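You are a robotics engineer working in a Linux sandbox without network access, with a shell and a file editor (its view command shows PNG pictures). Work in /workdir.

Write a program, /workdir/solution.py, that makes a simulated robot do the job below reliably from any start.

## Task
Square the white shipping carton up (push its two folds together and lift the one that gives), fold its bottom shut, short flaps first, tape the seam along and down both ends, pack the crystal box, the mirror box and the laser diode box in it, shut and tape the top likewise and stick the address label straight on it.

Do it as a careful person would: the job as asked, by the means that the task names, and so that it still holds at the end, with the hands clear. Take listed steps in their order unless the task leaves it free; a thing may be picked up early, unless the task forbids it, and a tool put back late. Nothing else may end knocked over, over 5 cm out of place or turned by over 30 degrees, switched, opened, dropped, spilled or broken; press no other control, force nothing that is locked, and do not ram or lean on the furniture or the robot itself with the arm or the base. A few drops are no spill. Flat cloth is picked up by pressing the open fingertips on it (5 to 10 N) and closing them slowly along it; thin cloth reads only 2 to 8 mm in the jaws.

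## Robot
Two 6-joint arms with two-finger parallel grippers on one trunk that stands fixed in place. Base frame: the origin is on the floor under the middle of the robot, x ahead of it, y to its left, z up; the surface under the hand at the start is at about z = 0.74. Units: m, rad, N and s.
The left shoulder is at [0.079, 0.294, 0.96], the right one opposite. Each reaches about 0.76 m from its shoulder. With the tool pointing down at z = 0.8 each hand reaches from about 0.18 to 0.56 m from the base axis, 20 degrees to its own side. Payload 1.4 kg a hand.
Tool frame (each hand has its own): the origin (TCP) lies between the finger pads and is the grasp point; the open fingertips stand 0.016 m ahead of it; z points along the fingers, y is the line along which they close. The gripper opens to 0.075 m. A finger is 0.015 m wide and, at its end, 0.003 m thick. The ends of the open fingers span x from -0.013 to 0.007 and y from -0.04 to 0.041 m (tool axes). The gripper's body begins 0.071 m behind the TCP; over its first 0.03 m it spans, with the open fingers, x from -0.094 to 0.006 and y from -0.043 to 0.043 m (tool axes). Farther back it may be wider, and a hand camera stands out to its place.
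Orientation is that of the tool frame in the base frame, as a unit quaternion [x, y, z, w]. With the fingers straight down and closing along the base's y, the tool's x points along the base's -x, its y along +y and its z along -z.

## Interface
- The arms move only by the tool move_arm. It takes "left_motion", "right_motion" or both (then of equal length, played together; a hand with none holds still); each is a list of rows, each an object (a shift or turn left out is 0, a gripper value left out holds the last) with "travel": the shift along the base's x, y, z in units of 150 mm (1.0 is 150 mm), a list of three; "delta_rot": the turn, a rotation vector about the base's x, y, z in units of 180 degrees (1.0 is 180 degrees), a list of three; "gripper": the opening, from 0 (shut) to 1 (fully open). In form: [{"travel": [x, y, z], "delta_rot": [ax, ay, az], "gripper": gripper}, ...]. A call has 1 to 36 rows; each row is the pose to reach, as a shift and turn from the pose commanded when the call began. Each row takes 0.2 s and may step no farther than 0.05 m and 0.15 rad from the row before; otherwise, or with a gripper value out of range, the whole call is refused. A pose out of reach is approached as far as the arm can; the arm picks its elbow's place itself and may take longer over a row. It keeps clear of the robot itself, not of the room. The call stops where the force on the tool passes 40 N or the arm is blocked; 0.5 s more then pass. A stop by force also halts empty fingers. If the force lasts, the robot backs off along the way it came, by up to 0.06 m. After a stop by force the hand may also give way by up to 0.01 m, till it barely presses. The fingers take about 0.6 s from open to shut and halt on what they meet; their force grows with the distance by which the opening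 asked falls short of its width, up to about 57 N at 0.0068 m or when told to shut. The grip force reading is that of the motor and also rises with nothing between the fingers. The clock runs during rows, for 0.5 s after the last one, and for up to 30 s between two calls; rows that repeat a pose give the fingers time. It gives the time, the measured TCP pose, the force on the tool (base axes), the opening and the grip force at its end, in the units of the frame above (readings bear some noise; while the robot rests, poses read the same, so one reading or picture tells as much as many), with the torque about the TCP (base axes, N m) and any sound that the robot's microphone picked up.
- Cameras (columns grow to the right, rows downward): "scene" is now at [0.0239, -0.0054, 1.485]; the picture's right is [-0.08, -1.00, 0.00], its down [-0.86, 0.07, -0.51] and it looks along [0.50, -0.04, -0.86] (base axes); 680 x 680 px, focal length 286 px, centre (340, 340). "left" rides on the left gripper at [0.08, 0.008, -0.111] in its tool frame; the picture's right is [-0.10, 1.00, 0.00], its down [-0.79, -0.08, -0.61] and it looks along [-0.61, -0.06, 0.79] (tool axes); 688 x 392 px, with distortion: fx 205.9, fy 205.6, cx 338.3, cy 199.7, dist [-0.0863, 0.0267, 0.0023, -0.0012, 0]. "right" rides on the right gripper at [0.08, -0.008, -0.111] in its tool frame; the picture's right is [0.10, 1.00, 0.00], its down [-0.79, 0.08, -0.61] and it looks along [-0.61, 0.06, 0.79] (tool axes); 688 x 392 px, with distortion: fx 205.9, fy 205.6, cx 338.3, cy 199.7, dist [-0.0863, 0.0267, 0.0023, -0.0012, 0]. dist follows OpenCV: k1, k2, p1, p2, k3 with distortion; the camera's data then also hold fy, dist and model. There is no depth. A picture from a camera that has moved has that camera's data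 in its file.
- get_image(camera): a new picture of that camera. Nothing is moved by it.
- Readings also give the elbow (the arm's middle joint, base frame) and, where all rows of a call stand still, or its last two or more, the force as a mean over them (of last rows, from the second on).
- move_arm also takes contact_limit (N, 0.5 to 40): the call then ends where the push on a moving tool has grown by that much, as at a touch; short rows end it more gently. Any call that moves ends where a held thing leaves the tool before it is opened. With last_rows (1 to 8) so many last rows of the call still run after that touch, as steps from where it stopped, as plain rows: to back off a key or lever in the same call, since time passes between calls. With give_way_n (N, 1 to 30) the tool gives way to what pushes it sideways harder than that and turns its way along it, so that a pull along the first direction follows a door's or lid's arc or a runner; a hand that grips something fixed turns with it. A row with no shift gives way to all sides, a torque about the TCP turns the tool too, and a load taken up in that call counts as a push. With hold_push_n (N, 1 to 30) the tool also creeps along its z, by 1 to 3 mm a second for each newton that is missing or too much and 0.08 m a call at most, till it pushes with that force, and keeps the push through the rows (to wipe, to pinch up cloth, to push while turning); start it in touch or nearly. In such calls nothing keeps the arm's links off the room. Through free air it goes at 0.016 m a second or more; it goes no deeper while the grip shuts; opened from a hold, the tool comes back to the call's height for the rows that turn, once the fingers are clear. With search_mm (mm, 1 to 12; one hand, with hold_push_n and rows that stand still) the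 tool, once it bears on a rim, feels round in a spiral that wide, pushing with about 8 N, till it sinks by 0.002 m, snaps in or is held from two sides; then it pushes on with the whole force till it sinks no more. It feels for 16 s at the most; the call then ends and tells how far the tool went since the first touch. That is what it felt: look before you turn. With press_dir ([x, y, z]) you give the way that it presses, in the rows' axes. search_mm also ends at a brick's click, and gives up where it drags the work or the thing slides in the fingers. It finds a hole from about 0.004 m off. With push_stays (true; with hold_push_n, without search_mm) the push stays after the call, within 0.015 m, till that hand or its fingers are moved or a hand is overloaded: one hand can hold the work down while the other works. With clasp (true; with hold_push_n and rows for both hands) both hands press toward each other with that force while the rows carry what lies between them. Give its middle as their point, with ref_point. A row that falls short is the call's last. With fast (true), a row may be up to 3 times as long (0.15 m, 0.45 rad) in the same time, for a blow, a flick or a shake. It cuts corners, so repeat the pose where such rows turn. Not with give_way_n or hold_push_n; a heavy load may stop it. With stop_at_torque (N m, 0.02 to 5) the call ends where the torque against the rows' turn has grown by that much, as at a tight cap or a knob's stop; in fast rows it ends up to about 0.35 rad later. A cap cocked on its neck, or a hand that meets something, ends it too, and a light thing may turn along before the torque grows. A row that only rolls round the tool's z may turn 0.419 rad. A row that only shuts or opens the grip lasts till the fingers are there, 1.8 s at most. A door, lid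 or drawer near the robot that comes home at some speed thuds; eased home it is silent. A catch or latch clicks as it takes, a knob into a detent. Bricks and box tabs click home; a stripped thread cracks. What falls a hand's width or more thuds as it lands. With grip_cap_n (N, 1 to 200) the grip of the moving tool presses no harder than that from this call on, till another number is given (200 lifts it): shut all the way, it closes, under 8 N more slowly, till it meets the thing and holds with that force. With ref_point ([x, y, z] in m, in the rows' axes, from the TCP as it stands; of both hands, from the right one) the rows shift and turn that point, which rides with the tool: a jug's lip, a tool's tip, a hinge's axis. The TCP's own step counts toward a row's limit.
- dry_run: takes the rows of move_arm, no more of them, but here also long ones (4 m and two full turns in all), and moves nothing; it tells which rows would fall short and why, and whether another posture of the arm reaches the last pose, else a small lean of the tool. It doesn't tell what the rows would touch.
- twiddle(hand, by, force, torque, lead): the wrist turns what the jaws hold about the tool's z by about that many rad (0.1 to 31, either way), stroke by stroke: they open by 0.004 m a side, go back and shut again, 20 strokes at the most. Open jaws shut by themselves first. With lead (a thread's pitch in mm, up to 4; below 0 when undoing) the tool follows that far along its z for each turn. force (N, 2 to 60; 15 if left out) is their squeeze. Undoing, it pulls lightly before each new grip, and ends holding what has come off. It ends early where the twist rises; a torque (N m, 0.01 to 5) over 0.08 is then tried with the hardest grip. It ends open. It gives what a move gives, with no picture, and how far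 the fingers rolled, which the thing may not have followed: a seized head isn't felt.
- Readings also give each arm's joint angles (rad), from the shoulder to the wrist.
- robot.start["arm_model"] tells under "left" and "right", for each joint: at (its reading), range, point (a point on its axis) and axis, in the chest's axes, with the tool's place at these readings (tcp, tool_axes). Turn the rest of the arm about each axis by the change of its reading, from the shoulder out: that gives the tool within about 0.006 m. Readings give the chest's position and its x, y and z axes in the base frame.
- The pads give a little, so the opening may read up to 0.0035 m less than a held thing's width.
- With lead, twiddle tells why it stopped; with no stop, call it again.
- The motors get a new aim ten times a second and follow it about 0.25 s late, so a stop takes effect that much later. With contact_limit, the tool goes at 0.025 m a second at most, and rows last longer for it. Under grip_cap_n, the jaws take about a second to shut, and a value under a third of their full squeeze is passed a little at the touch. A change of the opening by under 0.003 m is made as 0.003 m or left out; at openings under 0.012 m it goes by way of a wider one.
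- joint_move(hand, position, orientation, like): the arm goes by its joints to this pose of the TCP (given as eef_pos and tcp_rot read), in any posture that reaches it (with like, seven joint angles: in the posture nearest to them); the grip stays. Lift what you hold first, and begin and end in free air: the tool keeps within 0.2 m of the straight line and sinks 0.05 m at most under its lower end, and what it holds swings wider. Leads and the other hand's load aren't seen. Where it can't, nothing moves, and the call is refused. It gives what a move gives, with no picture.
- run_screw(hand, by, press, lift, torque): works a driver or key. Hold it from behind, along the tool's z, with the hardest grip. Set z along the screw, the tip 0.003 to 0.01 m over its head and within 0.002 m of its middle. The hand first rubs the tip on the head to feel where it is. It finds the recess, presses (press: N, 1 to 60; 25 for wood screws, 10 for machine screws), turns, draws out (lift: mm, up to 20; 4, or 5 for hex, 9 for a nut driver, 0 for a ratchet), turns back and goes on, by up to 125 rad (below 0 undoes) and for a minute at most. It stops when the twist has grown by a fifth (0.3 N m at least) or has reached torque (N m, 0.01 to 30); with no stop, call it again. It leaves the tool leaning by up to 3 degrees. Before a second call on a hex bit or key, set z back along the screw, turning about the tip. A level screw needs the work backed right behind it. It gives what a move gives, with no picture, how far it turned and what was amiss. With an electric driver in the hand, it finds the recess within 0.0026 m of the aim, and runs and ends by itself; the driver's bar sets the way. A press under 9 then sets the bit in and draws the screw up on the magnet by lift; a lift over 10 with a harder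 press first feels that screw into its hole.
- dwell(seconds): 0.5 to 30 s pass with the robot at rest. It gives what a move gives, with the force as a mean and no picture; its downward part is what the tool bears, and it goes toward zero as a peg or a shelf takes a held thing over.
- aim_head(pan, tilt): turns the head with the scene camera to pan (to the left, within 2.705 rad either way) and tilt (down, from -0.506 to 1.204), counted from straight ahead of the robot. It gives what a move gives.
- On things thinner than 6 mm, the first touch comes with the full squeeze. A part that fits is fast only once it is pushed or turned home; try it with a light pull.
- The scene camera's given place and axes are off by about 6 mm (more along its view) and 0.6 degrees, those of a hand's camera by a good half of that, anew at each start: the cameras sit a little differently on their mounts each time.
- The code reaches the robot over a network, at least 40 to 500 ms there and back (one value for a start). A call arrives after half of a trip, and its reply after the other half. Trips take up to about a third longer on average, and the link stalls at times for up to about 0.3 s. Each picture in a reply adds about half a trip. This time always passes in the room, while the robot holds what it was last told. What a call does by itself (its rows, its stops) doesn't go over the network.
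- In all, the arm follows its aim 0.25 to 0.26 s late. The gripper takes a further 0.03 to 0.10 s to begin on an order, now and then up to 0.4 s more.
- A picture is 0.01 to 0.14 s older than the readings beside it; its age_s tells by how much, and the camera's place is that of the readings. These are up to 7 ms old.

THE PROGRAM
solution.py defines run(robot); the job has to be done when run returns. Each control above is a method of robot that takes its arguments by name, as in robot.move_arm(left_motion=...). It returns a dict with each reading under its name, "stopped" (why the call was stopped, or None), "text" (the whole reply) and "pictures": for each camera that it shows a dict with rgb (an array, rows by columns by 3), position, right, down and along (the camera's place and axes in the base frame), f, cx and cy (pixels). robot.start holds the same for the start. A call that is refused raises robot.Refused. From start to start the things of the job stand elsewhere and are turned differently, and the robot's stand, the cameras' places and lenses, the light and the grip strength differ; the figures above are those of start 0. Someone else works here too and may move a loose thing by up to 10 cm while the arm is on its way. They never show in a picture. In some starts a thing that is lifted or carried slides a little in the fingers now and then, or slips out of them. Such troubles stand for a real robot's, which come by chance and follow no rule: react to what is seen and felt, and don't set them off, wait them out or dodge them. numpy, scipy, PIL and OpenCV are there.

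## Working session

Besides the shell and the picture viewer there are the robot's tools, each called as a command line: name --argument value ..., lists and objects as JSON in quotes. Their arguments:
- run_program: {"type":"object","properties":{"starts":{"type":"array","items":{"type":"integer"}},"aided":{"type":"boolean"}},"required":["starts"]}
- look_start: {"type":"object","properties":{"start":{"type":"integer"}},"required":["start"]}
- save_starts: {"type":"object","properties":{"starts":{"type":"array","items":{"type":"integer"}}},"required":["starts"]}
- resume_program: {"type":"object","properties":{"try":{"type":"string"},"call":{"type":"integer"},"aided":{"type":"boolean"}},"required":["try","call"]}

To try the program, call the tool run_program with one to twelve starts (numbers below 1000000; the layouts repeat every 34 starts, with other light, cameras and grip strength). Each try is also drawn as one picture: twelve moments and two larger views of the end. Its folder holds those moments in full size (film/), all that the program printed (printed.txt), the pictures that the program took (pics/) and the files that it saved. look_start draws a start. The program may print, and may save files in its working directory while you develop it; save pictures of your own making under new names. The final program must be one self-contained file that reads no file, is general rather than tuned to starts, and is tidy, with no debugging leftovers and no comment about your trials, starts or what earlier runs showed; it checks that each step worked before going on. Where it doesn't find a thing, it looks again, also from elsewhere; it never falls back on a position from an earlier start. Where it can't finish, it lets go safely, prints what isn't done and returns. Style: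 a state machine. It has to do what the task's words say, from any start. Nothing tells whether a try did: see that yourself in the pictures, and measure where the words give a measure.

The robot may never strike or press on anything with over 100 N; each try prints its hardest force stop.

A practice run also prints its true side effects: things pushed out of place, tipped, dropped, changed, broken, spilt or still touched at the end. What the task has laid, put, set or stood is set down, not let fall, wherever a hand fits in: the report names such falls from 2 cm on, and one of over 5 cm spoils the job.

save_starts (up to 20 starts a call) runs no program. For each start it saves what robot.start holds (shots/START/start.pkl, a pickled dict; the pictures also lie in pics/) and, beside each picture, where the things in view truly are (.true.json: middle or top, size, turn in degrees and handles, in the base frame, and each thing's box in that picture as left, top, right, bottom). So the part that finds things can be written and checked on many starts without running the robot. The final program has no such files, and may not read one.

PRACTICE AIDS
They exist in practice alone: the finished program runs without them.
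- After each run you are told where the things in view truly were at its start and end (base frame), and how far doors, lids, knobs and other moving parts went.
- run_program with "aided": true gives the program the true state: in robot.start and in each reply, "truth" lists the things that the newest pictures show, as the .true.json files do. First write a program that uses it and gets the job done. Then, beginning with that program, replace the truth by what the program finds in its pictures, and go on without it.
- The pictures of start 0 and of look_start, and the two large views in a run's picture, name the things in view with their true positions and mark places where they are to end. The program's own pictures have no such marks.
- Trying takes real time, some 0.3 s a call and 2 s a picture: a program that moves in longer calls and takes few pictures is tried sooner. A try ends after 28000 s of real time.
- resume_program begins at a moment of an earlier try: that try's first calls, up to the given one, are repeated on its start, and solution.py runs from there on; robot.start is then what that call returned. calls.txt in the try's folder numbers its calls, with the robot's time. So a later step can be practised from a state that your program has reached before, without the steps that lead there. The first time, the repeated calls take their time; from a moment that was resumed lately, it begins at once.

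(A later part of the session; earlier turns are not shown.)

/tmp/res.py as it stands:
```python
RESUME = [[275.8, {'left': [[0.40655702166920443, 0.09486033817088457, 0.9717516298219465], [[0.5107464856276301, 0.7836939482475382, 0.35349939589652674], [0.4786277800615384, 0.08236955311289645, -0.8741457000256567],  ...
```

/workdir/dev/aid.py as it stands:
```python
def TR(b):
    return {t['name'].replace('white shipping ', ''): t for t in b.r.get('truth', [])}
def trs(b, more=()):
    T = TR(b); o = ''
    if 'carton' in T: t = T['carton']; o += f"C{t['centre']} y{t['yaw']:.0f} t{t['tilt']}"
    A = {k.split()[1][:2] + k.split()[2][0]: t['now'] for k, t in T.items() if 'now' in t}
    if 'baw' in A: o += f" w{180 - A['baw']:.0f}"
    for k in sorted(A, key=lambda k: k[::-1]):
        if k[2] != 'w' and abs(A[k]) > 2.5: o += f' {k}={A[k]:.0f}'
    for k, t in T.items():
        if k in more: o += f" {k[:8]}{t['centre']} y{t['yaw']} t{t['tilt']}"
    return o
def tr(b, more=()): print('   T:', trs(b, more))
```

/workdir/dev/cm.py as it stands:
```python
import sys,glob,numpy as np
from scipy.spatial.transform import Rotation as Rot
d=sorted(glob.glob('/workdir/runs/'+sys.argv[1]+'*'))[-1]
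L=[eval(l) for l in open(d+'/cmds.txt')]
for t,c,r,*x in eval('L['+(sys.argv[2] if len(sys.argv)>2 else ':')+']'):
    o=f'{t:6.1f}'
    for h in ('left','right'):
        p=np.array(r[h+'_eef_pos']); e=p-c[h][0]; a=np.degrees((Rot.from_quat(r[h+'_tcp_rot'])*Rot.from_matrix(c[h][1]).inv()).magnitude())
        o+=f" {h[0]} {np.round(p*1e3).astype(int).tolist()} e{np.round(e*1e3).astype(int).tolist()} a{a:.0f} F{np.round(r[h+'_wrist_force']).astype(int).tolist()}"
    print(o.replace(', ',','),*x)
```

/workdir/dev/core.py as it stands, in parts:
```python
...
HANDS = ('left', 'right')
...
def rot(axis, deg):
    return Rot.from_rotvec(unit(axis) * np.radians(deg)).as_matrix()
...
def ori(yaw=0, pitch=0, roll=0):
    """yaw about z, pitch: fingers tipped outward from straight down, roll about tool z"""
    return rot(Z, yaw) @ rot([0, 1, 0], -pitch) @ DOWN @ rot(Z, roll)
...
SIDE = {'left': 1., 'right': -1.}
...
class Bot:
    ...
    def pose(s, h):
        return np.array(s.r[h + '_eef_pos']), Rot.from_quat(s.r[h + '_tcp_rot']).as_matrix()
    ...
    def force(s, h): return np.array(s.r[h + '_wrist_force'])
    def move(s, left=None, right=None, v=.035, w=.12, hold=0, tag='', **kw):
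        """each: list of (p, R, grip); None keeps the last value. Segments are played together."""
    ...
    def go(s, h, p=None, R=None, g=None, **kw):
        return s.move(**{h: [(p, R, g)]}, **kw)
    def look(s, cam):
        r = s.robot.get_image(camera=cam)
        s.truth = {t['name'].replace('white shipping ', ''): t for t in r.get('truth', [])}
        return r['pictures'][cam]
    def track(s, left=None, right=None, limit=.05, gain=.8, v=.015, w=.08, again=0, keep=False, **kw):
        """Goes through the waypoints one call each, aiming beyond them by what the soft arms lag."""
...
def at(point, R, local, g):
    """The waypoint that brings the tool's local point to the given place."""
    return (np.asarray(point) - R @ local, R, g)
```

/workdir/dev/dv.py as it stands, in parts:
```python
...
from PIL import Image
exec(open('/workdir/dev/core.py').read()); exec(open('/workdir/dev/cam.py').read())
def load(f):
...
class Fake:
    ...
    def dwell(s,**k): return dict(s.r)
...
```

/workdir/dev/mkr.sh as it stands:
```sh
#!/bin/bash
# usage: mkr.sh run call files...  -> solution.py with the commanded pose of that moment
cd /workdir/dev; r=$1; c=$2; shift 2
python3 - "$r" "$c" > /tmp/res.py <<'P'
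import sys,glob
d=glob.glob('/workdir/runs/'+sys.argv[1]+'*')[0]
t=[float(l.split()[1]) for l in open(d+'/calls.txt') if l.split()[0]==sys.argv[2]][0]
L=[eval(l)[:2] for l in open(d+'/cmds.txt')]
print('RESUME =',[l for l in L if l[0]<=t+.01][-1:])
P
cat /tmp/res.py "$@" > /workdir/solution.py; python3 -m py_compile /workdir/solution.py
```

```bash
cd /workdir; python3 dev/cm.py 034 | cut -c1-260 | sed 's/ r \[.*\] \([a-z]* C\)/ \1/'; python3 dev/sheet.py last scene 2 2 "(280,220,500,420)" 1.8
```

```text
 278.9 l [287,84,966] e[-2,-4,-12] a2 F[-3,0,-1] out C[0.315, -0.076, 0.866] y-81 t90 w89 bab=34 leb=83 rib=87
 280.4 l [290,54,961] e[-4,-4,-12] a2 F[1,0,4] in C[0.315, -0.076, 0.866] y-81 t90 w89 bab=34 leb=83 rib=87
 281.9 l [299,13,965] e[-5,-3,-12] a2 F[0,1,1] in C[0.315, -0.076, 0.866] y-81 t90 w89 bab=34 leb=83 rib=87
 283.0 l [301,12,966] e[-5,-5,-14] a2 F[0,-1,-3] in C[0.315, -0.076, 0.866] y-81 t90 w89 bab=34 leb=83 rib=87
 287.9 l [301,11,968] e[-5,-5,-12] a2 F[0,-1,0] pinch C[0.324, -0.074, 0.867] y-80 t90 w89 bab=33 leb=83 rib=87 frb=-4
 289.5 l [316,14,971] e[-2,-6,-7] a4 F[-2,1,1] bend C[0.329, -0.074, 0.871] y-80 t91 w89 bab=33 leb=83 rib=87 frb=7
 291.1 l [330,15,969] e[1,-7,1] a6 F[-2,1,5] bend C[0.332, -0.076, 0.872] y-79 t92 w89 bab=30 leb=83 rib=86 frb=20
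 293.2 l [337,18,958] e[1,-8,6] a8 F[-1,0,4] bend C[0.326, -0.076, 0.866] y-81 t90 w90 bab=28 leb=85 rib=86 frb=37 bat=3
 294.9 l [344,19,949] e[2,-9,11] a8 F[-2,2,7] bend C[0.326, -0.076, 0.866] y-81 t90 w90 bab=28 leb=87 rib=87 frb=52
 296.1 l [348,20,942] e[3,-9,15] a8 F[1,0,9] bend C[0.325, -0.076, 0.866] y-81 t90 w90 bab=28 leb=88 rib=88 frb=61
 297.8 l [342,18,951] e[4,-10,17] a7 F[4,-1,6] bend C[0.325, -0.076, 0.866] y-81 t90 w90 bab=28 leb=87 rib=87 frb=49
 299.4 l [334,17,959] e[6,-11,19] a8 F[2,-2,6] bend C[0.326, -0.076, 0.866] y-80 t90 w90 bab=28 leb=85 rib=85 frb=34
 301.3 l [326,14,945] e[-4,-4,-13] a1 F[1,0,0] open C[0.326, -0.076, 0.866] y-80 t90 w90 bab=28 leb=84 rib=84 frb=28
 303.4 l [318,87,951] e[-3,-5,-11] a2 F[1,-1,-3] out C[0.326, -0.076, 0.866] y-80 t90 w90 bab=28 leb=84 rib=84 frb=28
 309.0 l [393,-41,1020] e[-4,-4,-10] a2 F[-5,5,-4]  C[0.326, -0.076, 0.866] y-80 t90 w90 bab=28 leb=84 rib=84 frb=28
 310.2 l [393,-42,1000] e[-4,-5,-10] a2 F[6,-5,3] press C[0.327, -0.076, 0.866] y-80 t90 w90 bab=28 leb=84 rib=84 frb=28
 311.2 l [397,-41,999] e[-3,-7,1] a4 F[2,-1,4] press C[0.328, -0.076, 0.867] y-80 t90 w90 bab=28 leb=84 rib=84 frb=28 bat=3
 312.4 l [400,-40,998] e[0,-9,16] a6 F[0,0,9] press C[0.331, -0.075, 0.866] y-80 t90 w90 bab=28 leb=84 rib=84 frb=27 bat=5
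 313.7 l [408,-41,989] e[10,-11,31] a9 F[-6,4,8] press C[0.344, -0.073, 0.866] y-80 t91 w90 bab=36 leb=85 rib=86 frb=25 bat=14
 315.1 l [398,-41,951] e[10,-14,19] a8 F[-3,2,6] press C[0.337, -0.078, 0.866] y-78 t90 w89 bab=26 leb=83 rib=85 frb=17
 316.6 l [390,-33,934] e[3,-9,4] a5 F[3,-2,3] press C[0.333, -0.078, 0.866] y-78 t89 w90 bab=25 leb=82 rib=84 frb=18
 317.6 l [392,-35,928] e[-1,-7,-5] a3 F[2,-2,2] press C[0.332, -0.078, 0.866] y-77 t90 w90 bab=25 leb=83 rib=84 frb=19
 318.6 l [395,-36,927] e[-1,-5,-6] a3 F[5,-2,2] press C[0.332, -0.078, 0.866] y-77 t90 w90 bab=25 leb=83 rib=83 frb=19
 319.6 l [396,-36,927] e[-2,-4,-9] a2 F[5,-3,2] press C[0.332, -0.078, 0.866] y-77 t90 w90 bab=24 leb=83 rib=83 frb=19
/workdir/runs/034_start20 2 (792, 360)
```

View /workdir/pics/a.png

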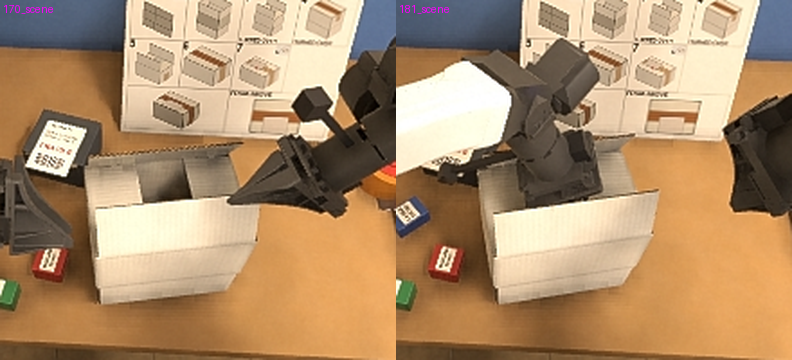

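```bash
cd /workdir; grep -n '30[34]\.' runs/034*/calls.txt; cat > dev/e13.py <<'E'
def run(robot):
    b=Bot(robot); b.verbose=False
    def loc():
        b.look('scene')
        t=b.truth['carton']; M=rot(Z,t['yaw']+90); C=np.array(t['centre'])+M@[.0765,0,0]; C[2]=.915; return C,M
    C,M=loc()
    def A(h,x,y,z,th=0,g=0,f=0,tilt=45):
        return at(C+M@[x,y,z],M@rot([0,1,0],-th)@ori(-90*SIDE[h],tilt),[.003,f*g/2,.016],g)
    def F(h,be,r=.058,off=0):
        s=SIDE[h]; a=np.radians(be)
        return A(h,s*(.078-r*np.sin(a)+off*np.cos(a)),s*.025,r*np.cos(a)+.004+off*np.sin(a))
    b.move(left=[A('left',0,.15,.1,tilt=60),A('left',.07,.05,.11),F('left',25,off=.025)],right=[([.36,-.2,1.04],ori(80,47,90),0),([.33,-.17,1.05],ori(75,45,0),0),F('right',25,off=.03)])
    b.track(**{h:[F(h,25,off=.015)]+[F(h,be) for be in (30,45,60,72,84,92,94)] for h in HANDS},limit=.035,tag='press'); b.look('scene')
    b.track(left=[A('left',.02,.025,.0,8,.04,1),A('left',.02,.025,-.002,0,.04,1),A('left',.02,.025,-.004,-4,.04,1)],keep=True,limit=.045,tag='span')
    p,R=b.pose('right'); b.move(right=[(p+[0,-.02,.04],),(p+[0,-.12,.08],)]); b.look('scene')
E
dev/mkr.sh 034 130 core.py aid.py e13.py
```

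```text
130:130 303.4 s move_arm
131:131 303.6 s get_image
```

resume_program --try "034_start20" --call 130 --aided true

```text
start 20: the program ran to its end; ended at 327 s after 16 calls; force stops 0; side effects: pk carton back bottom is still touched; pk carton front bottom is still touched; picture: runs/035_start20/film.png
truly, at the start (base frame, m): white shipping carton middle [0.41, -0.111, 0.742], turned -88.0 degrees; crystal box middle [0.315, 0.209, 0.757], turned 171.0 degrees; white shipping carton inside top [0.365, -0.113, 0.818], turned -88.0 degrees; mirror box middle [0.371, 0.118, 0.757], turned -10.0 degrees; laser diode box middle [0.462, 0.199, 0.755], turned 42.0 degrees; address label middle [0.578, 0.125, 0.815], turned -105.0 degrees; white shipping carton front bottom flap middle [0.321, -0.114, 0.742], turned to 0.0 degrees (shut 90.0, open 0.0); white shipping carton left bottom flap middle [0.324, -0.079, 0.748], turned to 0.0 degrees (shut 90.0, open 0.0); white shipping carton back bottom flap middle [0.326, -0.264, 0.751], turned to 0.0 degrees (shut 90.0, open 0.0); white shipping carton left wall middle [0.409, -0.076, 0.748], turned to 2.0 degrees (shut 90.0, open 0.0); white shipping carton back wall middle [0.415, -0.261, 0.751], turned to 178.0 degrees (shut 90.0, open 0.0); white shipping carton left top flap middle [0.493, -0.073, 0.748], turned to 0.0 degrees (shut 90.0, open 0.0); white shipping carton front top flap middle [0.498, -0.108, 0.742], turned to 0.0 degrees (shut 90.0, open 0.0); white shipping carton back top flap middle [0.503, -0.258, 0.751], turned to 0.0 degrees (shut 90.0, open 0.0); label feeder middle [0.604, 0.119, 0.777], turned -105.0 degrees
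truly, at the end (base frame, m): white shipping carton middle [0.319, -0.078, 0.866], turned -79.0 degrees; crystal box middle [0.315, 0.209, 0.757], turned 171.0 degrees; white shipping carton inside top [0.394, -0.064, 0.911], turned -79.0 degrees; mirror box middle [0.371, 0.118, 0.757], turned -10.0 degrees; laser diode box middle [0.462, 0.199, 0.755], turned 42.0 degrees; address label middle [0.578, 0.125, 0.815], turned -105.0 degrees; white shipping carton back bottom flap middle [0.432, -0.057, 0.917], turned to 90.3 degrees (shut 90.0, open 0.0); white shipping carton left bottom flap middle [0.381, 0.009, 0.913], turned to 90.0 degrees (shut 90.0, open 0.0); white shipping carton front bottom flap middle [0.355, -0.071, 0.926], turned to 76.1 degrees (shut 90.0, open 0.0); white shipping carton back wall middle [0.47, -0.049, 0.866], turned to 90.1 degrees (shut 90.0, open 0.0); white shipping carton right bottom flap middle [0.408, -0.136, 0.913], turned to 90.0 degrees (shut 90.0, open 0.0); white shipping carton left wall middle [0.374, 0.046, 0.866], turned to 89.9 degrees (shut 90.0, open 0.0); white shipping carton right wall middle [0.416, -0.173, 0.866], turned to 89.9 degrees (shut 90.0, open 0.0); white shipping carton back top flap middle [0.472, -0.049, 0.778], turned to -2.6 degrees (shut 90.0, open 0.0); white shipping carton left top flap middle [0.374, 0.045, 0.781], turned to 1.3 degrees (shut 90.0, open 0.0); white shipping carton front top flap middle [0.324, -0.077, 0.778], turned to 7.1 degrees (shut 90.0, open 0.0)
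truly, parts that move: white shipping carton front bottom flap turns from 90 (shut) to 0 (open) degrees: 0 at the start, -4 to 90.3 on the way, 76.1 at the end; white shipping carton left bottom flap turns from 90 (shut) to 0 (open) degrees: 0 at the start, 0 to 90 on the way, 90 at the end; white shipping carton back bottom flap turns from 90 (shut) to 0 (open) degrees: 0 at the start, 0 to 90.3 on the way, 90.3 at the end; white shipping carton left wall turns from 90 (shut) to 0 (open) degrees: 2 at the start, 2 to 90.2 on the way, 89.9 at the end; white shipping carton back wall turns from 90 (shut) to 0 (open) degrees: 178 at the start, 89.8 to 178 on the way, 90.1 at the end; white shipping carton left top flap turns from 90 (shut) to 0 (open) degrees: 0 at the start, 0 to 1.3 on the way, 1.3 at the end; white shipping carton front top flap turns from 90 (shut) to 0 (open) degrees: 0 at the start, -0.1 to 7.1 on the way, 7.1 at the end; white shipping carton back top flap turns from 90 (shut) to 0 (open) degrees: 0 at the start, -2.8 to 3.1 on the way, -2.6 at the end
!! reach  right 5 6 [ 0.396 -0.218  1.014] [ 0.01638572  0.38023148  1.29303602  1.63984431  0.71930497 -1.75885714]
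!! 326.6  ['right hand out of reach, approached as far as the arm can: row 6 (row 6: joint 4 at its end (1 is at the shoulder); short by 0.024 m and 0.0 rad)']
```

```bash
cd /workdir; python3 dev/cm.py 035 | cut -c1-260; python3 dev/sheet.py last scene 2 2 "(280,220,500,420)" 1.8; tail -3 runs/035*/calls.txt
```

```text
 310.4 l [467,-19,987] e[-3,-3,-8] a2 F[0,0,1] r [328,-111,996] e[0,-1,-1] a1 F[0,-1,1]  C[0.326, -0.076, 0.866] y-80 t90 w90 bab=28 leb=84 rib=84 frb=28
 311.5 l [458,-21,974] e[-4,-4,-17] a2 F[4,-2,2] r [340,-108,990] e[-1,0,-2] a1 F[-3,0,0] press C[0.326, -0.076, 0.866] y-80 t90 w90 bab=28 leb=84 rib=84 frb=28
 312.8 l [446,-21,983] e[0,-3,-13] a3 F[5,-2,1] r [356,-105,983] e[-4,1,-1] a1 F[-4,1,-1] press C[0.327, -0.076, 0.866] y-80 t90 w90 bab=28 leb=84 rib=84 frb=28
 314.1 l [446,-21,981] e[13,-1,-5] a6 F[4,0,3] r [359,-102,979] e[-15,1,4] a3 F[-6,0,2] press C[0.329, -0.076, 0.866] y-79 t90 w90 bab=30 leb=84 rib=84 frb=30
 315.4 l [431,-24,969] e[18,-1,0] a7 F[-1,4,0] r [373,-99,965] e[-20,3,7] a4 F[-7,-1,3] press C[0.329, -0.076, 0.866] y-79 t90 w90 bab=52 leb=87 rib=87 frb=53
 316.7 l [424,-26,960] e[23,-2,8] a9 F[0,3,2] r [390,-95,957] e[-14,8,13] a3 F[-5,-1,5] press C[0.329, -0.076, 0.866] y-79 t90 w90 bab=64 leb=88 rib=88 frb=68
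 318.0 l [415,-38,952] e[21,-15,20] a10 F[-1,2,5] r [400,-95,942] e[-2,12,15] a3 F[-2,1,4] press C[0.327, -0.076, 0.866] y-79 t90 w90 bab=74 leb=89 rib=89 frb=84
 319.2 l [412,-36,941] e[18,-22,28] a11 F[2,0,8] r [398,-95,935] e[6,15,19] a5 F[2,0,3] press C[0.325, -0.077, 0.866] y-79 t90 w90 bab=85 leb=90 rib=90 frb=90 frt=3
 320.2 l [414,-33,936] e[16,-26,31] a11 F[0,0,9] r [396,-97,934] e[13,17,24] a7 F[1,0,9] press C[0.326, -0.076, 0.866] y-79 t90 w90 bab=90 leb=90 rib=90 frb=90
 321.8 l [408,-38,939] e[27,-29,38] a13 F[2,0,8] r [396,-97,934] e[12,17,24] a7 F[1,0,7] span C[0.325, -0.077, 0.866] y-79 t90 w90 bab=90 leb=90 rib=90 frb=90 frt=3
 323.2 l [408,-36,936] e[34,-31,41] a16 F[1,1,9] r [396,-97,934] e[12,17,24] a7 F[0,0,8] span C[0.325, -0.077, 0.866] y-79 t90 w90 bab=90 leb=90 rib=90 frb=90 frt=3
 324.5 l [406,-35,935] e[34,-29,40] a15 F[-1,2,8] r [396,-98,934] e[12,17,24] a7 F[0,1,8] span C[0.323, -0.077, 0.866] y-79 t90 w90 bab=90 leb=90 rib=90 frb=90 bat=-3 frt=5
 326.6 l [405,-36,935] e[33,-30,40] a15 F[0,2,9] r [395,-194,1003] e[0,0,0] a0 F[-1,0,-2]  C[0.319, -0.078, 0.866] y-79 t90 w90 bab=90 leb=90 rib=90 frb=76 bat=-3 frt=7
/workdir/runs/035_start20 2 (792, 360)
144 324.5 s move_arm
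145 326.6 s move_arm
146 326.8 s get_image
```

View /workdir/pics/a.png

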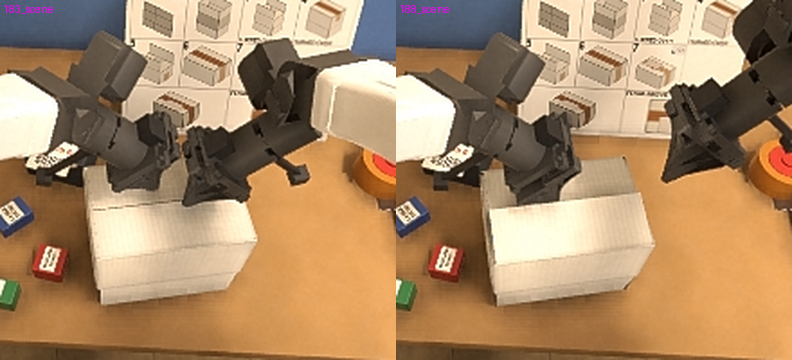

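```bash
cd /workdir; grep -n '320\.' runs/035*/calls.txt; cat > dev/gun.py <<'E'
ROLLER=np.array([.2345,-.0325,0])
GX=.02
def gunR(t,e):
    x=-(np.cos(np.radians(e))*t+np.sin(np.radians(e))*Z); z=np.cross(Z,t)
    return np.column_stack([x,np.cross(z,x),z])
TG=np.diag([1.,-1,-1])
def tool(roller,t,e):
    G=gunR(t,e); return roller-G@(ROLLER-[GX,0,-.004]),G@TG,None
E
cat > dev/e14.py <<'E'
def run(robot):
    b=Bot(robot); b.verbose=False
    def loc():
        b.look('scene')
        t=b.truth['carton']; M=rot(Z,t['yaw']+90); C=np.array(t['centre'])+M@[.0765,0,0]; C[2]=.915; return C,M
    def A(h,x,y,z,th=0,g=0,f=0,tilt=45):
        return at(C+M@[x,y,z],M@rot([0,1,0],-th)@ori(-90*SIDE[h],tilt),[.003,f*g/2,.016],g)
    b.r=robot.dwell(seconds=10); C,M=loc()
    b.move(left=[A('left',.03,.03,.06),A('left',0,.08,.08,0,.06)],right=[A('right',-.03,-.03,.06),([.35,-.25,1.0],ori(40,30))],v=.02,tag='up')
    b.move(right=[([.35,-.42,.93],ori(0,0),.075)]); tr(b)
    b.look('right'); t=b.truth['red tape gun']; H=np.array(t['handles'][0]); y=t['yaw']
    P=H+rot(Z,y)@[GX,0,-.004]
    b.go("right",P+[0,0,.08],ori(y,18),.05); b.go('right',P,v=.015); b.go('right',None,None,0,hold=3,grip_cap_n=200)
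    Q=np.array([.42,-.42,P[2]])
    b.move(right=[(P+.06*Z,),(Q+.06*Z,ori(-110,18)),(Q+.003*Z,)],v=.02); b.go('right',None,None,.05,hold=3); b.look('right')
    b.go('right',Q+.08*Z)
    t=b.truth['red tape gun']; H=np.array(t['handles'][0]); y=t['yaw']; print(t)
    P=H+rot(Z,y)@[GX,0,-.004]
    b.move(right=[(P+.08*Z,ori(-20,0)),(P+.08*Z,ori(y+180,0))]); b.go('right',P,v=.015); b.go('right',None,None,0,hold=3)
    C,M=loc(); T=M[:,1]
    b.move(right=[(P+.15*Z,),([.46,-.45,1.03],ori(40,40)),tool(C-.2*T-.05*Z,T,105)])
    b.track(left=[A('left',0,.075,z,0,g) for z,g in ((.06,.06),(.04,.06),(.025,.055),(.01,.045),(0,.04),(0,.04))],right=[tool(C-.16*T-.05*Z,T,105)],limit=.06,tag='press'); b.look('scene'); print(b.truth['red tape gun']); b.look('right')
E
dev/mkr.sh 035 141 core.py aid.py gun.py e14.py
```

```text
140:140 320.2 s move_arm
141:141 320.4 s get_image
```

resume_program --try "035_start20" --call 141 --aided true

```text
start 20: the program crashed; ended at 339 s after 5 calls; force stops 0; side effects: none; picture: runs/036_start20/film.png
truly, at the start (base frame, m): white shipping carton middle [0.41, -0.111, 0.742], turned -88.0 degrees; crystal box middle [0.315, 0.209, 0.757], turned 171.0 degrees; white shipping carton inside top [0.365, -0.113, 0.818], turned -88.0 degrees; mirror box middle [0.371, 0.118, 0.757], turned -10.0 degrees; laser diode box middle [0.462, 0.199, 0.755], turned 42.0 degrees; address label middle [0.578, 0.125, 0.815], turned -105.0 degrees; white shipping carton front bottom flap middle [0.321, -0.114, 0.742], turned to 0.0 degrees (shut 90.0, open 0.0); white shipping carton left bottom flap middle [0.324, -0.079, 0.748], turned to 0.0 degrees (shut 90.0, open 0.0); white shipping carton back bottom flap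 middle [0.326, -0.264, 0.751], turned to 0.0 degrees (shut 90.0, open 0.0); white shipping carton left wall middle [0.409, -0.076, 0.748], turned to 2.0 degrees (shut 90.0, open 0.0); white shipping carton back wall middle [0.415, -0.261, 0.751], turned to 178.0 degrees (shut 90.0, open 0.0); white shipping carton left top flap middle [0.493, -0.073, 0.748], turned to 0.0 degrees (shut 90.0, open 0.0); white shipping carton front top flap middle [0.498, -0.108, 0.742], turned to 0.0 degrees (shut 90.0, open 0.0); white shipping carton back top flap middle [0.503, -0.258, 0.751], turned to 0.0 degrees (shut 90.0, open 0.0); label feeder middle [0.604, 0.119, 0.777], turned -105.0 degrees
truly, at the end (base frame, m): white shipping carton middle [0.323, -0.076, 0.866], turned -79.0 degrees; crystal box middle [0.315, 0.209, 0.757], turned 171.0 degrees; mirror box middle [0.371, 0.118, 0.757], turned -10.0 degrees; laser diode box middle [0.462, 0.199, 0.755], turned 42.0 degrees; address label middle [0.578, 0.125, 0.815], turned -105.0 degrees; white shipping carton left bottom flap middle [0.384, 0.012, 0.915], turned to 87.1 degrees (shut 90.0, open 0.0); white shipping carton back bottom flap middle [0.444, -0.052, 0.941], turned to 51.9 degrees (shut 90.0, open 0.0); white shipping carton front bottom flap middle [0.352, -0.07, 0.941], turned to 51.9 degrees (shut 90.0, open 0.0); white shipping carton left wall middle [0.376, 0.049, 0.866], turned to 89.9 degrees (shut 90.0, open 0.0); white shipping carton back wall middle [0.474, -0.046, 0.866], turned to 90.1 degrees (shut 90.0, open 0.0); white shipping carton right bottom flap middle [0.413, -0.133, 0.915], turned to 87.1 degrees (shut 90.0, open 0.0); white shipping carton left top flap middle [0.377, 0.048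, 0.782], turned to 1.3 degrees (shut 90.0, open 0.0); white shipping carton right wall middle [0.42, -0.17, 0.866], turned to 89.9 degrees (shut 90.0, open 0.0); white shipping carton front top flap middle [0.324, -0.076, 0.778], turned to 1.7 degrees (shut 90.0, open 0.0); white shipping carton right top flap middle [0.42, -0.17, 0.782], turned to 1.3 degrees (shut 90.0, open 0.0); red tape gun middle [0.559, -0.506, 0.769], turned -3.0 degrees
truly, parts that move: white shipping carton front bottom flap turns from 90 (shut) to 0 (open) degrees: 0 at the start, 0 to 90.3 on the way, 51.9 at the end; white shipping carton left bottom flap turns from 90 (shut) to 0 (open) degrees: 0 at the start, 0 to 90 on the way, 87.1 at the end; white shipping carton back bottom flap turns from 90 (shut) to 0 (open) degrees: 0 at the start, 0 to 90.3 on the way, 51.9 at the end; white shipping carton left wall turns from 90 (shut) to 0 (open) degrees: 2 at the start, 2 to 89.9 on the way, 89.9 at the end; white shipping carton back wall turns from 90 (shut) to 0 (open) degrees: 178 at the start, 90.1 to 178 on the way, 90.1 at the end; white shipping carton left top flap turns from 90 (shut) to 0 (open) degrees: 0 at the start, 0 to 1.3 on the way, 1.3 at the end; white shipping carton front top flap turns from 90 (shut) to 0 (open) degrees: 0 at the start, -0.1 to 2.9 on the way, 1.7 at the end; white shipping carton back top flap turns from 90 (shut) to 0 (open) degrees: 0 at the start, -0.7 to 2.3 on the way, 0 at the end
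   T: C[0.323, -0.076, 0.866] y-79 t90 w90 bab=52 leb=87 rib=87 frb=52
Traceback (most recent call last):
  File "solution.py", line 156, in run
    b.look('right'); t=b.truth['red tape gun']; H=np.array(t['handles'][0]); y=t['yaw']
                       ~~~~~~~^^^^^^^^^^^^^^^^
KeyError: 'red tape gun'
```

```bash
cd /workdir; python3 dev/cm.py 036 | cut -c1-260; python3 dev/sheet.py last scene,right 2 2 "(280,170,600,440)" 2; tail -3 runs/036*/calls.txt
```

```text
 335.6 l [381,20,996] e[-3,-6,-13] a2 F[1,-1,1] r [351,-248,998] e[1,2,-2] a1 F[-1,-1,-1] up C[0.323, -0.076, 0.866] y-79 t90 w90 bab=52 leb=87 rib=87 frb=52
 338.0 l [381,20,996] e[-3,-6,-13] a2 F[0,0,0] r [351,-418,930] e[1,2,0] a1 F[-4,2,-1]  C[0.323, -0.076, 0.866] y-79 t90 w90 bab=52 leb=87 rib=87 frb=52
/workdir/runs/036_start20 2 (1280, 540)
144 335.6 s move_arm
145 338.0 s move_arm
146 338.3 s get_image
```

View /workdir/pics/a.png

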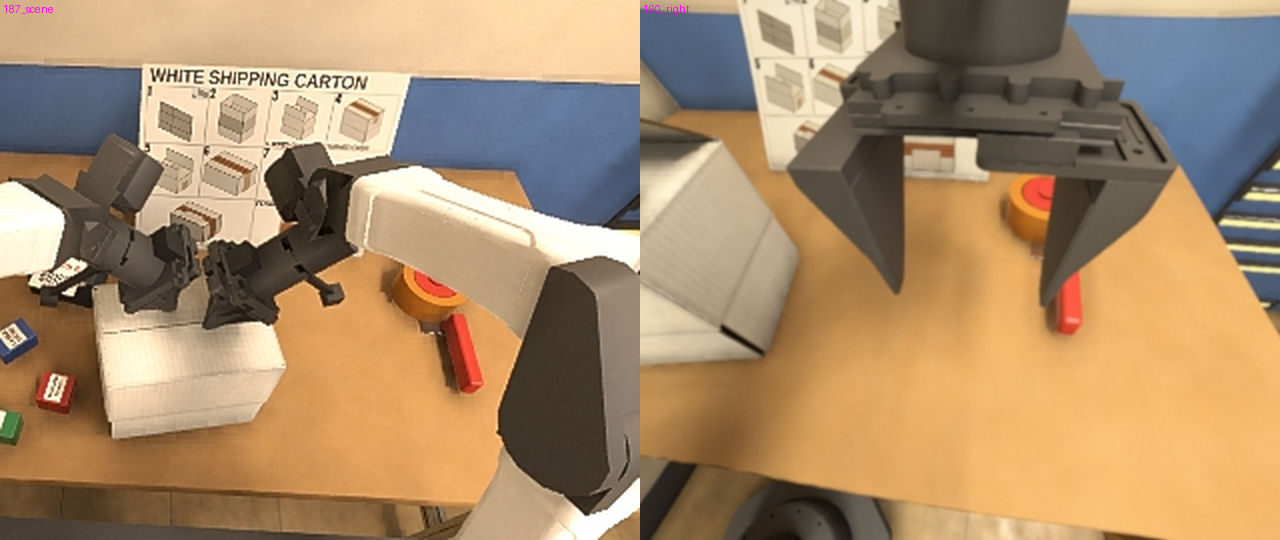

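```bash
cd /workdir; python3 - <<'P'
s=open('dev/core.py').read()
s=s.replace("s.truth = {t['name'].replace('white shipping ', ''): t for t in r.get('truth', [])}","s.truth = {**getattr(s, 'truth', {}), **{t['name'].replace('white shipping ', ''): t for t in r.get('truth', [])}}")
open('dev/core.py','w').write(s)
s=open('dev/e14.py').read()
s=s.replace("b.look('right'); t=b.truth['red tape gun']; H","t=b.truth['red tape gun']; H",1).replace("b.go('right',Q+.08*Z)\n","b.go('right',Q+.08*Z); b.look('right'); b.look('scene')\n")
open('dev/e14.py','w').write(s)
P
dev/mkr.sh 035 141 core.py aid.py gun.py e14.py
```

```text
(no output)
```

resume_program --try "035_start20" --call 141 --aided true

```text
start 20: the program crashed; ended at 338 s after 4 calls; force stops 0; side effects: none; picture: runs/037_start20/film.png
truly, at the start (base frame, m): white shipping carton middle [0.41, -0.111, 0.742], turned -88.0 degrees; crystal box middle [0.315, 0.209, 0.757], turned 171.0 degrees; white shipping carton inside top [0.365, -0.113, 0.818], turned -88.0 degrees; mirror box middle [0.371, 0.118, 0.757], turned -10.0 degrees; laser diode box middle [0.462, 0.199, 0.755], turned 42.0 degrees; address label middle [0.578, 0.125, 0.815], turned -105.0 degrees; white shipping carton front bottom flap middle [0.321, -0.114, 0.742], turned to 0.0 degrees (shut 90.0, open 0.0); white shipping carton left bottom flap middle [0.324, -0.079, 0.748], turned to 0.0 degrees (shut 90.0, open 0.0); white shipping carton back bottom flap middle [0.326, -0.264, 0.751], turned to 0.0 degrees (shut 90.0, open 0.0); white shipping carton left wall middle [0.409, -0.076, 0.748], turned to 2.0 degrees (shut 90.0, open 0.0); white shipping carton back wall middle [0.415, -0.261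, 0.751], turned to 178.0 degrees (shut 90.0, open 0.0); white shipping carton left top flap middle [0.493, -0.073, 0.748], turned to 0.0 degrees (shut 90.0, open 0.0); white shipping carton front top flap middle [0.498, -0.108, 0.742], turned to 0.0 degrees (shut 90.0, open 0.0); white shipping carton back top flap middle [0.503, -0.258, 0.751], turned to 0.0 degrees (shut 90.0, open 0.0); label feeder middle [0.604, 0.119, 0.777], turned -105.0 degrees
truly, at the end (base frame, m): white shipping carton middle [0.323, -0.076, 0.866], turned -79.0 degrees; crystal box middle [0.315, 0.209, 0.757], turned 171.0 degrees; white shipping carton inside top [0.398, -0.061, 0.911], turned -79.0 degrees; mirror box middle [0.371, 0.118, 0.757], turned -10.0 degrees; laser diode box middle [0.462, 0.199, 0.755], turned 42.0 degrees; address label middle [0.578, 0.125, 0.815], turned -105.0 degrees; white shipping carton left bottom flap middle [0.384, 0.012, 0.915], turned to 87.1 degrees (shut 90.0, open 0.0); white shipping carton back bottom flap middle [0.444, -0.052, 0.941], turned to 51.9 degrees (shut 90.0, open 0.0); white shipping carton front bottom flap middle [0.352, -0.07, 0.941], turned to 51.9 degrees (shut 90.0, open 0.0); white shipping carton left wall middle [0.376, 0.049, 0.866], turned to 89.9 degrees (shut 90.0, open 0.0); white shipping carton back wall middle [0.474, -0.046, 0.866], turned to 90.1 degrees (shut 90.0, open 0.0); white shipping carton right bottom flap middle [0.413, -0.133, 0.915], turned to 87.1 degrees (shut 90.0, open 0.0); white shipping carton right wall middle [0.42, -0.17, 0.866], turned to 89.9 degrees (shut 90.0, open 0.0); white shipping carton front top flap middle [0.324, -0.076, 0.778], turned to 1.7 degrees (shut 90.0, open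 0.0); white shipping carton right top flap middle [0.42, -0.17, 0.782], turned to 1.3 degrees (shut 90.0, open 0.0); red tape gun middle [0.559, -0.506, 0.769], turned -3.0 degrees
truly, parts that move: white shipping carton front bottom flap turns from 90 (shut) to 0 (open) degrees: 0 at the start, 0 to 90.3 on the way, 51.9 at the end; white shipping carton left bottom flap turns from 90 (shut) to 0 (open) degrees: 0 at the start, 0 to 90 on the way, 87.1 at the end; white shipping carton back bottom flap turns from 90 (shut) to 0 (open) degrees: 0 at the start, 0 to 90.3 on the way, 51.9 at the end; white shipping carton left wall turns from 90 (shut) to 0 (open) degrees: 2 at the start, 2 to 89.9 on the way, 89.9 at the end; white shipping carton back wall turns from 90 (shut) to 0 (open) degrees: 178 at the start, 90.1 to 178 on the way, 90.1 at the end; white shipping carton left top flap turns from 90 (shut) to 0 (open) degrees: 0 at the start, 0 to 0 on the way, 0 at the end; white shipping carton front top flap turns from 90 (shut) to 0 (open) degrees: 0 at the start, 0 to 2.4 on the way, 1.7 at the end; white shipping carton back top flap turns from 90 (shut) to 0 (open) degrees: 0 at the start, 0 to 0 on the way, 0 at the end
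   T: C[0.323, -0.076, 0.866] y-79 t90 w90 bab=52 leb=87 rib=87 frb=52
Traceback (most recent call last):
  File "solution.py", line 156, in run
    t=b.truth['red tape gun']; H=np.array(t['handles'][0]); y=t['yaw']
      ~~~~~~~^^^^^^^^^^^^^^^^
KeyError: 'red tape gun'
```

```bash
cd /workdir; python3 dev/cm.py 037 -9: | cut -c1-260; python3 dev/sheet.py last scene,right 2 2 "(280,170,600,440)" 2; tail -3 runs/037*/calls.txt
```

```text
 335.6 l [381,20,996] e[-3,-6,-13] a2 F[1,-1,1] r [351,-248,998] e[1,2,-2] a1 F[-1,-1,-1] up C[0.323, -0.076, 0.866] y-79 t90 w90 bab=52 leb=87 rib=87 frb=52
 338.0 l [381,20,996] e[-3,-6,-13] a2 F[0,0,0] r [351,-418,930] e[1,2,0] a1 F[-4,2,-1]  C[0.323, -0.076, 0.866] y-79 t90 w90 bab=52 leb=87 rib=87 frb=52
/workdir/runs/037_start20 2 (1280, 540)
143 331.7 s get_image
144 335.6 s move_arm
145 338.0 s move_arm
```

View /workdir/pics/a.png

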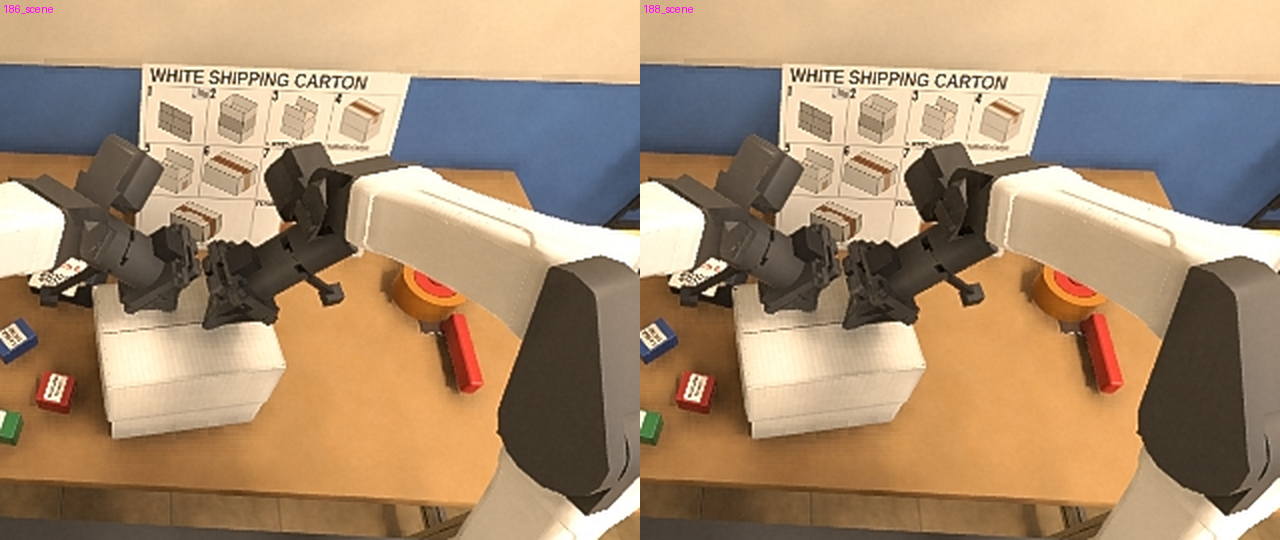

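```bash
cd /workdir; python3 - <<'P'
s=open('dev/e14.py').read()
s=s.replace("t=b.truth['red tape gun']; H=np.array(t['handles'][0]); y=t['yaw']\n","y=-3; H=np.array([.559,-.506,.769])-rot(Z,y)@[.0938,.0174,0]\n",1)
s=s.replace("t=b.truth['red tape gun']; H=np.array(t['handles'][0]); y=t['yaw']; print(t)","t=b.truth.get('red tape gun',{'handles':[Q-rot(Z,-110)@[GX,0,-.004]],'yaw':-110}); H=np.array(t['handles'][0]); y=t['yaw']; print(t)").replace("print(b.truth['red tape gun'])","print(b.truth.get('red tape gun'))")
open('dev/e14.py','w').write(s)
P
dev/mkr.sh 035 141 core.py aid.py gun.py e14.py
```

```text
(no output)
```

resume_program --try "035_start20" --call 141 --aided true

```text
start 20: the program ran to its end; ended at 379 s after 26 calls; force stops 0; side effects: pk carton back bottom is still touched; pk carton front bottom is still touched; pk gun is still touched; picture: runs/038_start20/film.png
truly, at the start (base frame, m): white shipping carton middle [0.41, -0.111, 0.742], turned -88.0 degrees; crystal box middle [0.315, 0.209, 0.757], turned 171.0 degrees; white shipping carton inside top [0.365, -0.113, 0.818], turned -88.0 degrees; mirror box middle [0.371, 0.118, 0.757], turned -10.0 degrees; laser diode box middle [0.462, 0.199, 0.755], turned 42.0 degrees; address label middle [0.578, 0.125, 0.815], turned -105.0 degrees; white shipping carton front bottom flap middle [0.321, -0.114, 0.742], turned to 0.0 degrees (shut 90.0, open 0.0); white shipping carton left bottom flap middle [0.324, -0.079, 0.748], turned to 0.0 degrees (shut 90.0, open 0.0); white shipping carton back bottom flap middle [0.326, -0.264, 0.751], turned to 0.0 degrees (shut 90.0, open 0.0); white shipping carton left wall middle [0.409, -0.076, 0.748],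 turned to 2.0 degrees (shut 90.0, open 0.0); white shipping carton back wall middle [0.415, -0.261, 0.751], turned to 178.0 degrees (shut 90.0, open 0.0); white shipping carton left top flap middle [0.493, -0.073, 0.748], turned to 0.0 degrees (shut 90.0, open 0.0); white shipping carton front top flap middle [0.498, -0.108, 0.742], turned to 0.0 degrees (shut 90.0, open 0.0); white shipping carton back top flap middle [0.503, -0.258, 0.751], turned to 0.0 degrees (shut 90.0, open 0.0); label feeder middle [0.604, 0.119, 0.777], turned -105.0 degrees
truly, at the end (base frame, m): white shipping carton middle [0.326, -0.074, 0.866], turned -79.0 degrees; crystal box middle [0.315, 0.209, 0.757], turned 171.0 degrees; white shipping carton inside top [0.401, -0.06, 0.911], turned -79.0 degrees; mirror box middle [0.371, 0.118, 0.757], turned -10.0 degrees; laser diode box middle [0.462, 0.199, 0.755], turned 42.0 degrees; white shipping carton left bottom flap middle [0.387, 0.013, 0.913], turned to 89.7 degrees (shut 90.0, open 0.0); white shipping carton back bottom flap middle [0.439, -0.052, 0.921], turned to 83.8 degrees (shut 90.0, open 0.0); white shipping carton left wall middle [0.38, 0.05, 0.866], turned to 89.9 degrees (shut 90.0, open 0.0); white shipping carton front bottom flap middle [0.363, -0.067, 0.917], turned to 90.0 degrees (shut 90.0, open 0.0); red tape gun middle [0.445, -0.301, 0.982], turned 98.0 degrees; white shipping carton back wall middle [0.476, -0.045, 0.866], turned to 90.1 degrees (shut 90.0, open 0.0); white shipping carton right bottom flap middle [0.415, -0.132, 0.913], turned to 89.7 degrees (shut 90.0, open 0.0); white shipping carton back top flap middle [0.476, -0.045, 0.778], turned to 1.4 degrees (shut 90.0, open 0.0); white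 shipping carton front top flap middle [0.326, -0.074, 0.778], turned to 1.1 degrees (shut 90.0, open 0.0); label feeder middle [0.604, 0.119, 0.777], turned -105.0 degrees; leaflet middle [0.78, -0.201, 0.873], turned -91.0 degrees
truly, parts that move: white shipping carton front bottom flap turns from 90 (shut) to 0 (open) degrees: 0 at the start, 0 to 90.3 on the way, 90 at the end; white shipping carton left bottom flap turns from 90 (shut) to 0 (open) degrees: 0 at the start, 0 to 90 on the way, 89.7 at the end; white shipping carton back bottom flap turns from 90 (shut) to 0 (open) degrees: 0 at the start, 0 to 90.3 on the way, 83.8 at the end; white shipping carton left wall turns from 90 (shut) to 0 (open) degrees: 2 at the start, 2 to 89.9 on the way, 89.9 at the end; white shipping carton back wall turns from 90 (shut) to 0 (open) degrees: 178 at the start, 90.1 to 178 on the way, 90.1 at the end; white shipping carton left top flap turns from 90 (shut) to 0 (open) degrees: 0 at the start, 0 to 0 on the way, 0 at the end; white shipping carton front top flap turns from 90 (shut) to 0 (open) degrees: 0 at the start, 0 to 2.4 on the way, 1.1 at the end; white shipping carton back top flap turns from 90 (shut) to 0 (open) degrees: 0 at the start, 0 to 1.4 on the way, 1.4 at the end
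   T: C[0.323, -0.076, 0.866] y-79 t90 w90 bab=52 leb=87 rib=87 frb=52
{'name': 'red tape gun', 'centre': [0.409, -0.485, 0.769], 'size': [0.307, 0.125, 0.058], 'yaw': -110.0, 'tilt': 0, 'foot_top_z': [0.74, 0.798], 'handles': [[0.425, -0.391, 0.769]]}
{'name': 'red tape gun', 'centre': [0.445, -0.301, 0.982], 'size': [0.307, 0.125, 0.058], 'yaw': 98.0, 'tilt': 91, 'foot_top_z': [0.817, 1.147], 'handles': [[0.446, -0.309, 1.077]]}
```

```bash
cd /workdir; python3 dev/cm.py 038 -9: | cut -c1-260; python3 dev/sheet.py last scene,right 2 2 "(280,170,600,440)" 2; tail -3 runs/038*/calls.txt
```

```text
 361.9 l [381,21,996] e[-3,-6,-13] a2 F[0,-1,1] r [419,-410,765] e[1,-1,0] a1 F[4,0,0]  C[0.323, -0.076, 0.866] y-79 t90 w90 bab=52 leb=87 rib=87 frb=52
 363.7 l [381,21,996] e[-3,-6,-13] a2 F[1,-1,-1] r [418,-409,764] e[0,0,-1] a1 F[0,-1,1]  C[0.323, -0.076, 0.866] y-79 t90 w90 bab=52 leb=87 rib=87 frb=52
 369.6 l [381,21,996] e[-3,-5,-13] a2 F[0,0,0] r [452,-341,1030] e[-4,2,-33] a7 F[2,-1,-4]  C[0.323, -0.076, 0.866] y-79 t90 w90 bab=52 leb=87 rib=87 frb=52
 371.0 l [379,16,981] e[-3,-5,-8] a3 F[1,-1,1] r [444,-302,1029] e[-5,1,-35] a7 F[1,0,-5] press C[0.323, -0.076, 0.866] y-79 t90 w90 bab=52 leb=87 rib=87 frb=52
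 372.2 l [378,16,972] e[-6,-9,-3] a3 F[-1,-1,2] r [449,-303,1050] e[-4,1,-42] a9 F[-1,0,-4] press C[0.324, -0.075, 0.866] y-79 t90 w90 bab=54 leb=87 rib=87 frb=55
 373.9 l [387,16,962] e[0,-13,5] a5 F[-1,-1,4] r [451,-303,1062] e[-2,1,-42] a8 F[1,-1,-5] press C[0.326, -0.074, 0.866] y-79 t90 w90 bab=59 leb=88 rib=88 frb=68
 375.1 l [393,16,951] e[9,-17,16] a8 F[-1,0,5] r [450,-304,1064] e[-1,0,-41] a8 F[5,-1,-4] press C[0.326, -0.074, 0.866] y-79 t90 w90 bab=68 leb=89 rib=89 frb=80
 376.4 l [395,15,941] e[21,-23,26] a11 F[2,-2,8] r [450,-302,1066] e[-1,1,-39] a8 F[3,-1,-4] press C[0.326, -0.074, 0.866] y-79 t90 w90 bab=78 leb=90 rib=90 frb=88
 377.6 l [391,15,938] e[27,-28,33] a14 F[0,0,9] r [449,-303,1064] e[-2,1,-39] a8 F[1,0,-4] press C[0.326, -0.074, 0.866] y-79 t90 w90 bab=84 leb=90 rib=90 frb=90
/workdir/runs/038_start20 2 (1280, 540)
165 377.6 s move_arm
166 377.9 s get_image
167 378.4 s get_image
```

View /workdir/pics/a.png

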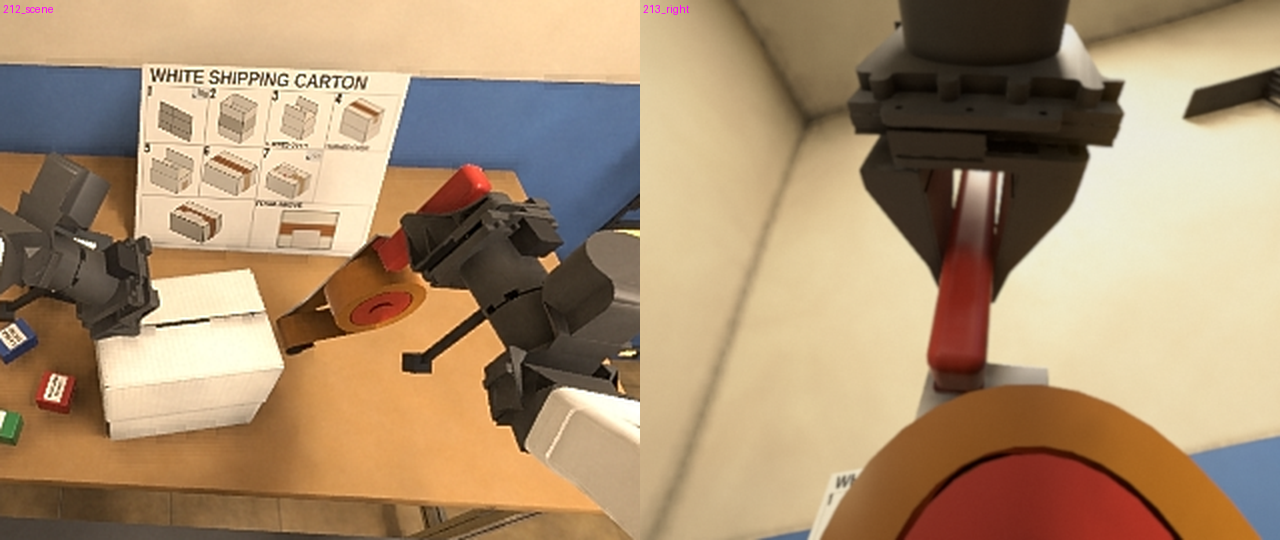

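```bash
cd /workdir; cat > dev/e15.py <<'E'
def run(robot):
    b=Bot(robot); b.verbose=False
    b.look('scene'); t=b.truth['carton']; M=rot(Z,t['yaw']+90); C=np.array(t['centre'])+M@[.0765,0,0]; C[2]=.919; T=M[:,1]
    p,R=b.pose('right'); pc,Rc=b.cmd['right']; dp=pc-p; dR=Rc@R.T
    def G(y,z,e,**k):
        p,R,_=tool(C+y*T+z*Z,T,e); b.go('right',p+dp,dR@R,v=.008,w=.05,tag=f'{y},{z},{e}',**k)
        p,R=b.pose('right'); print(y,z,e,np.round(M.T@(p+R@TG.T@(ROLLER-[GX,0,-.004])-C)*1e3),b.force('right'),b.r['right_moment'],b.r.get('sounds',''),[k for k in b.r if not k.startswith(('left','right','chest','head','time','text','pict','truth','stopped'))])
    G(-.13,-.06,108); G(-.11,-.06,108); G(-.09,-.06,108); b.look('scene')
    G(-.09,-.04,108); G(-.09,-.02,108); G(-.09,0,108); b.look('scene')
    G(-.09,.01,105); G(-.08,.01,100); G(-.06,0,95); G(-.04,-.01,90); b.look('scene'); G(-.01,-.01,85); G(.02,-.01,80); b.look('scene'); b.look('left')
E
dev/mkr.sh 038 167 core.py aid.py gun.py e15.py
```

```text
(no output)
```

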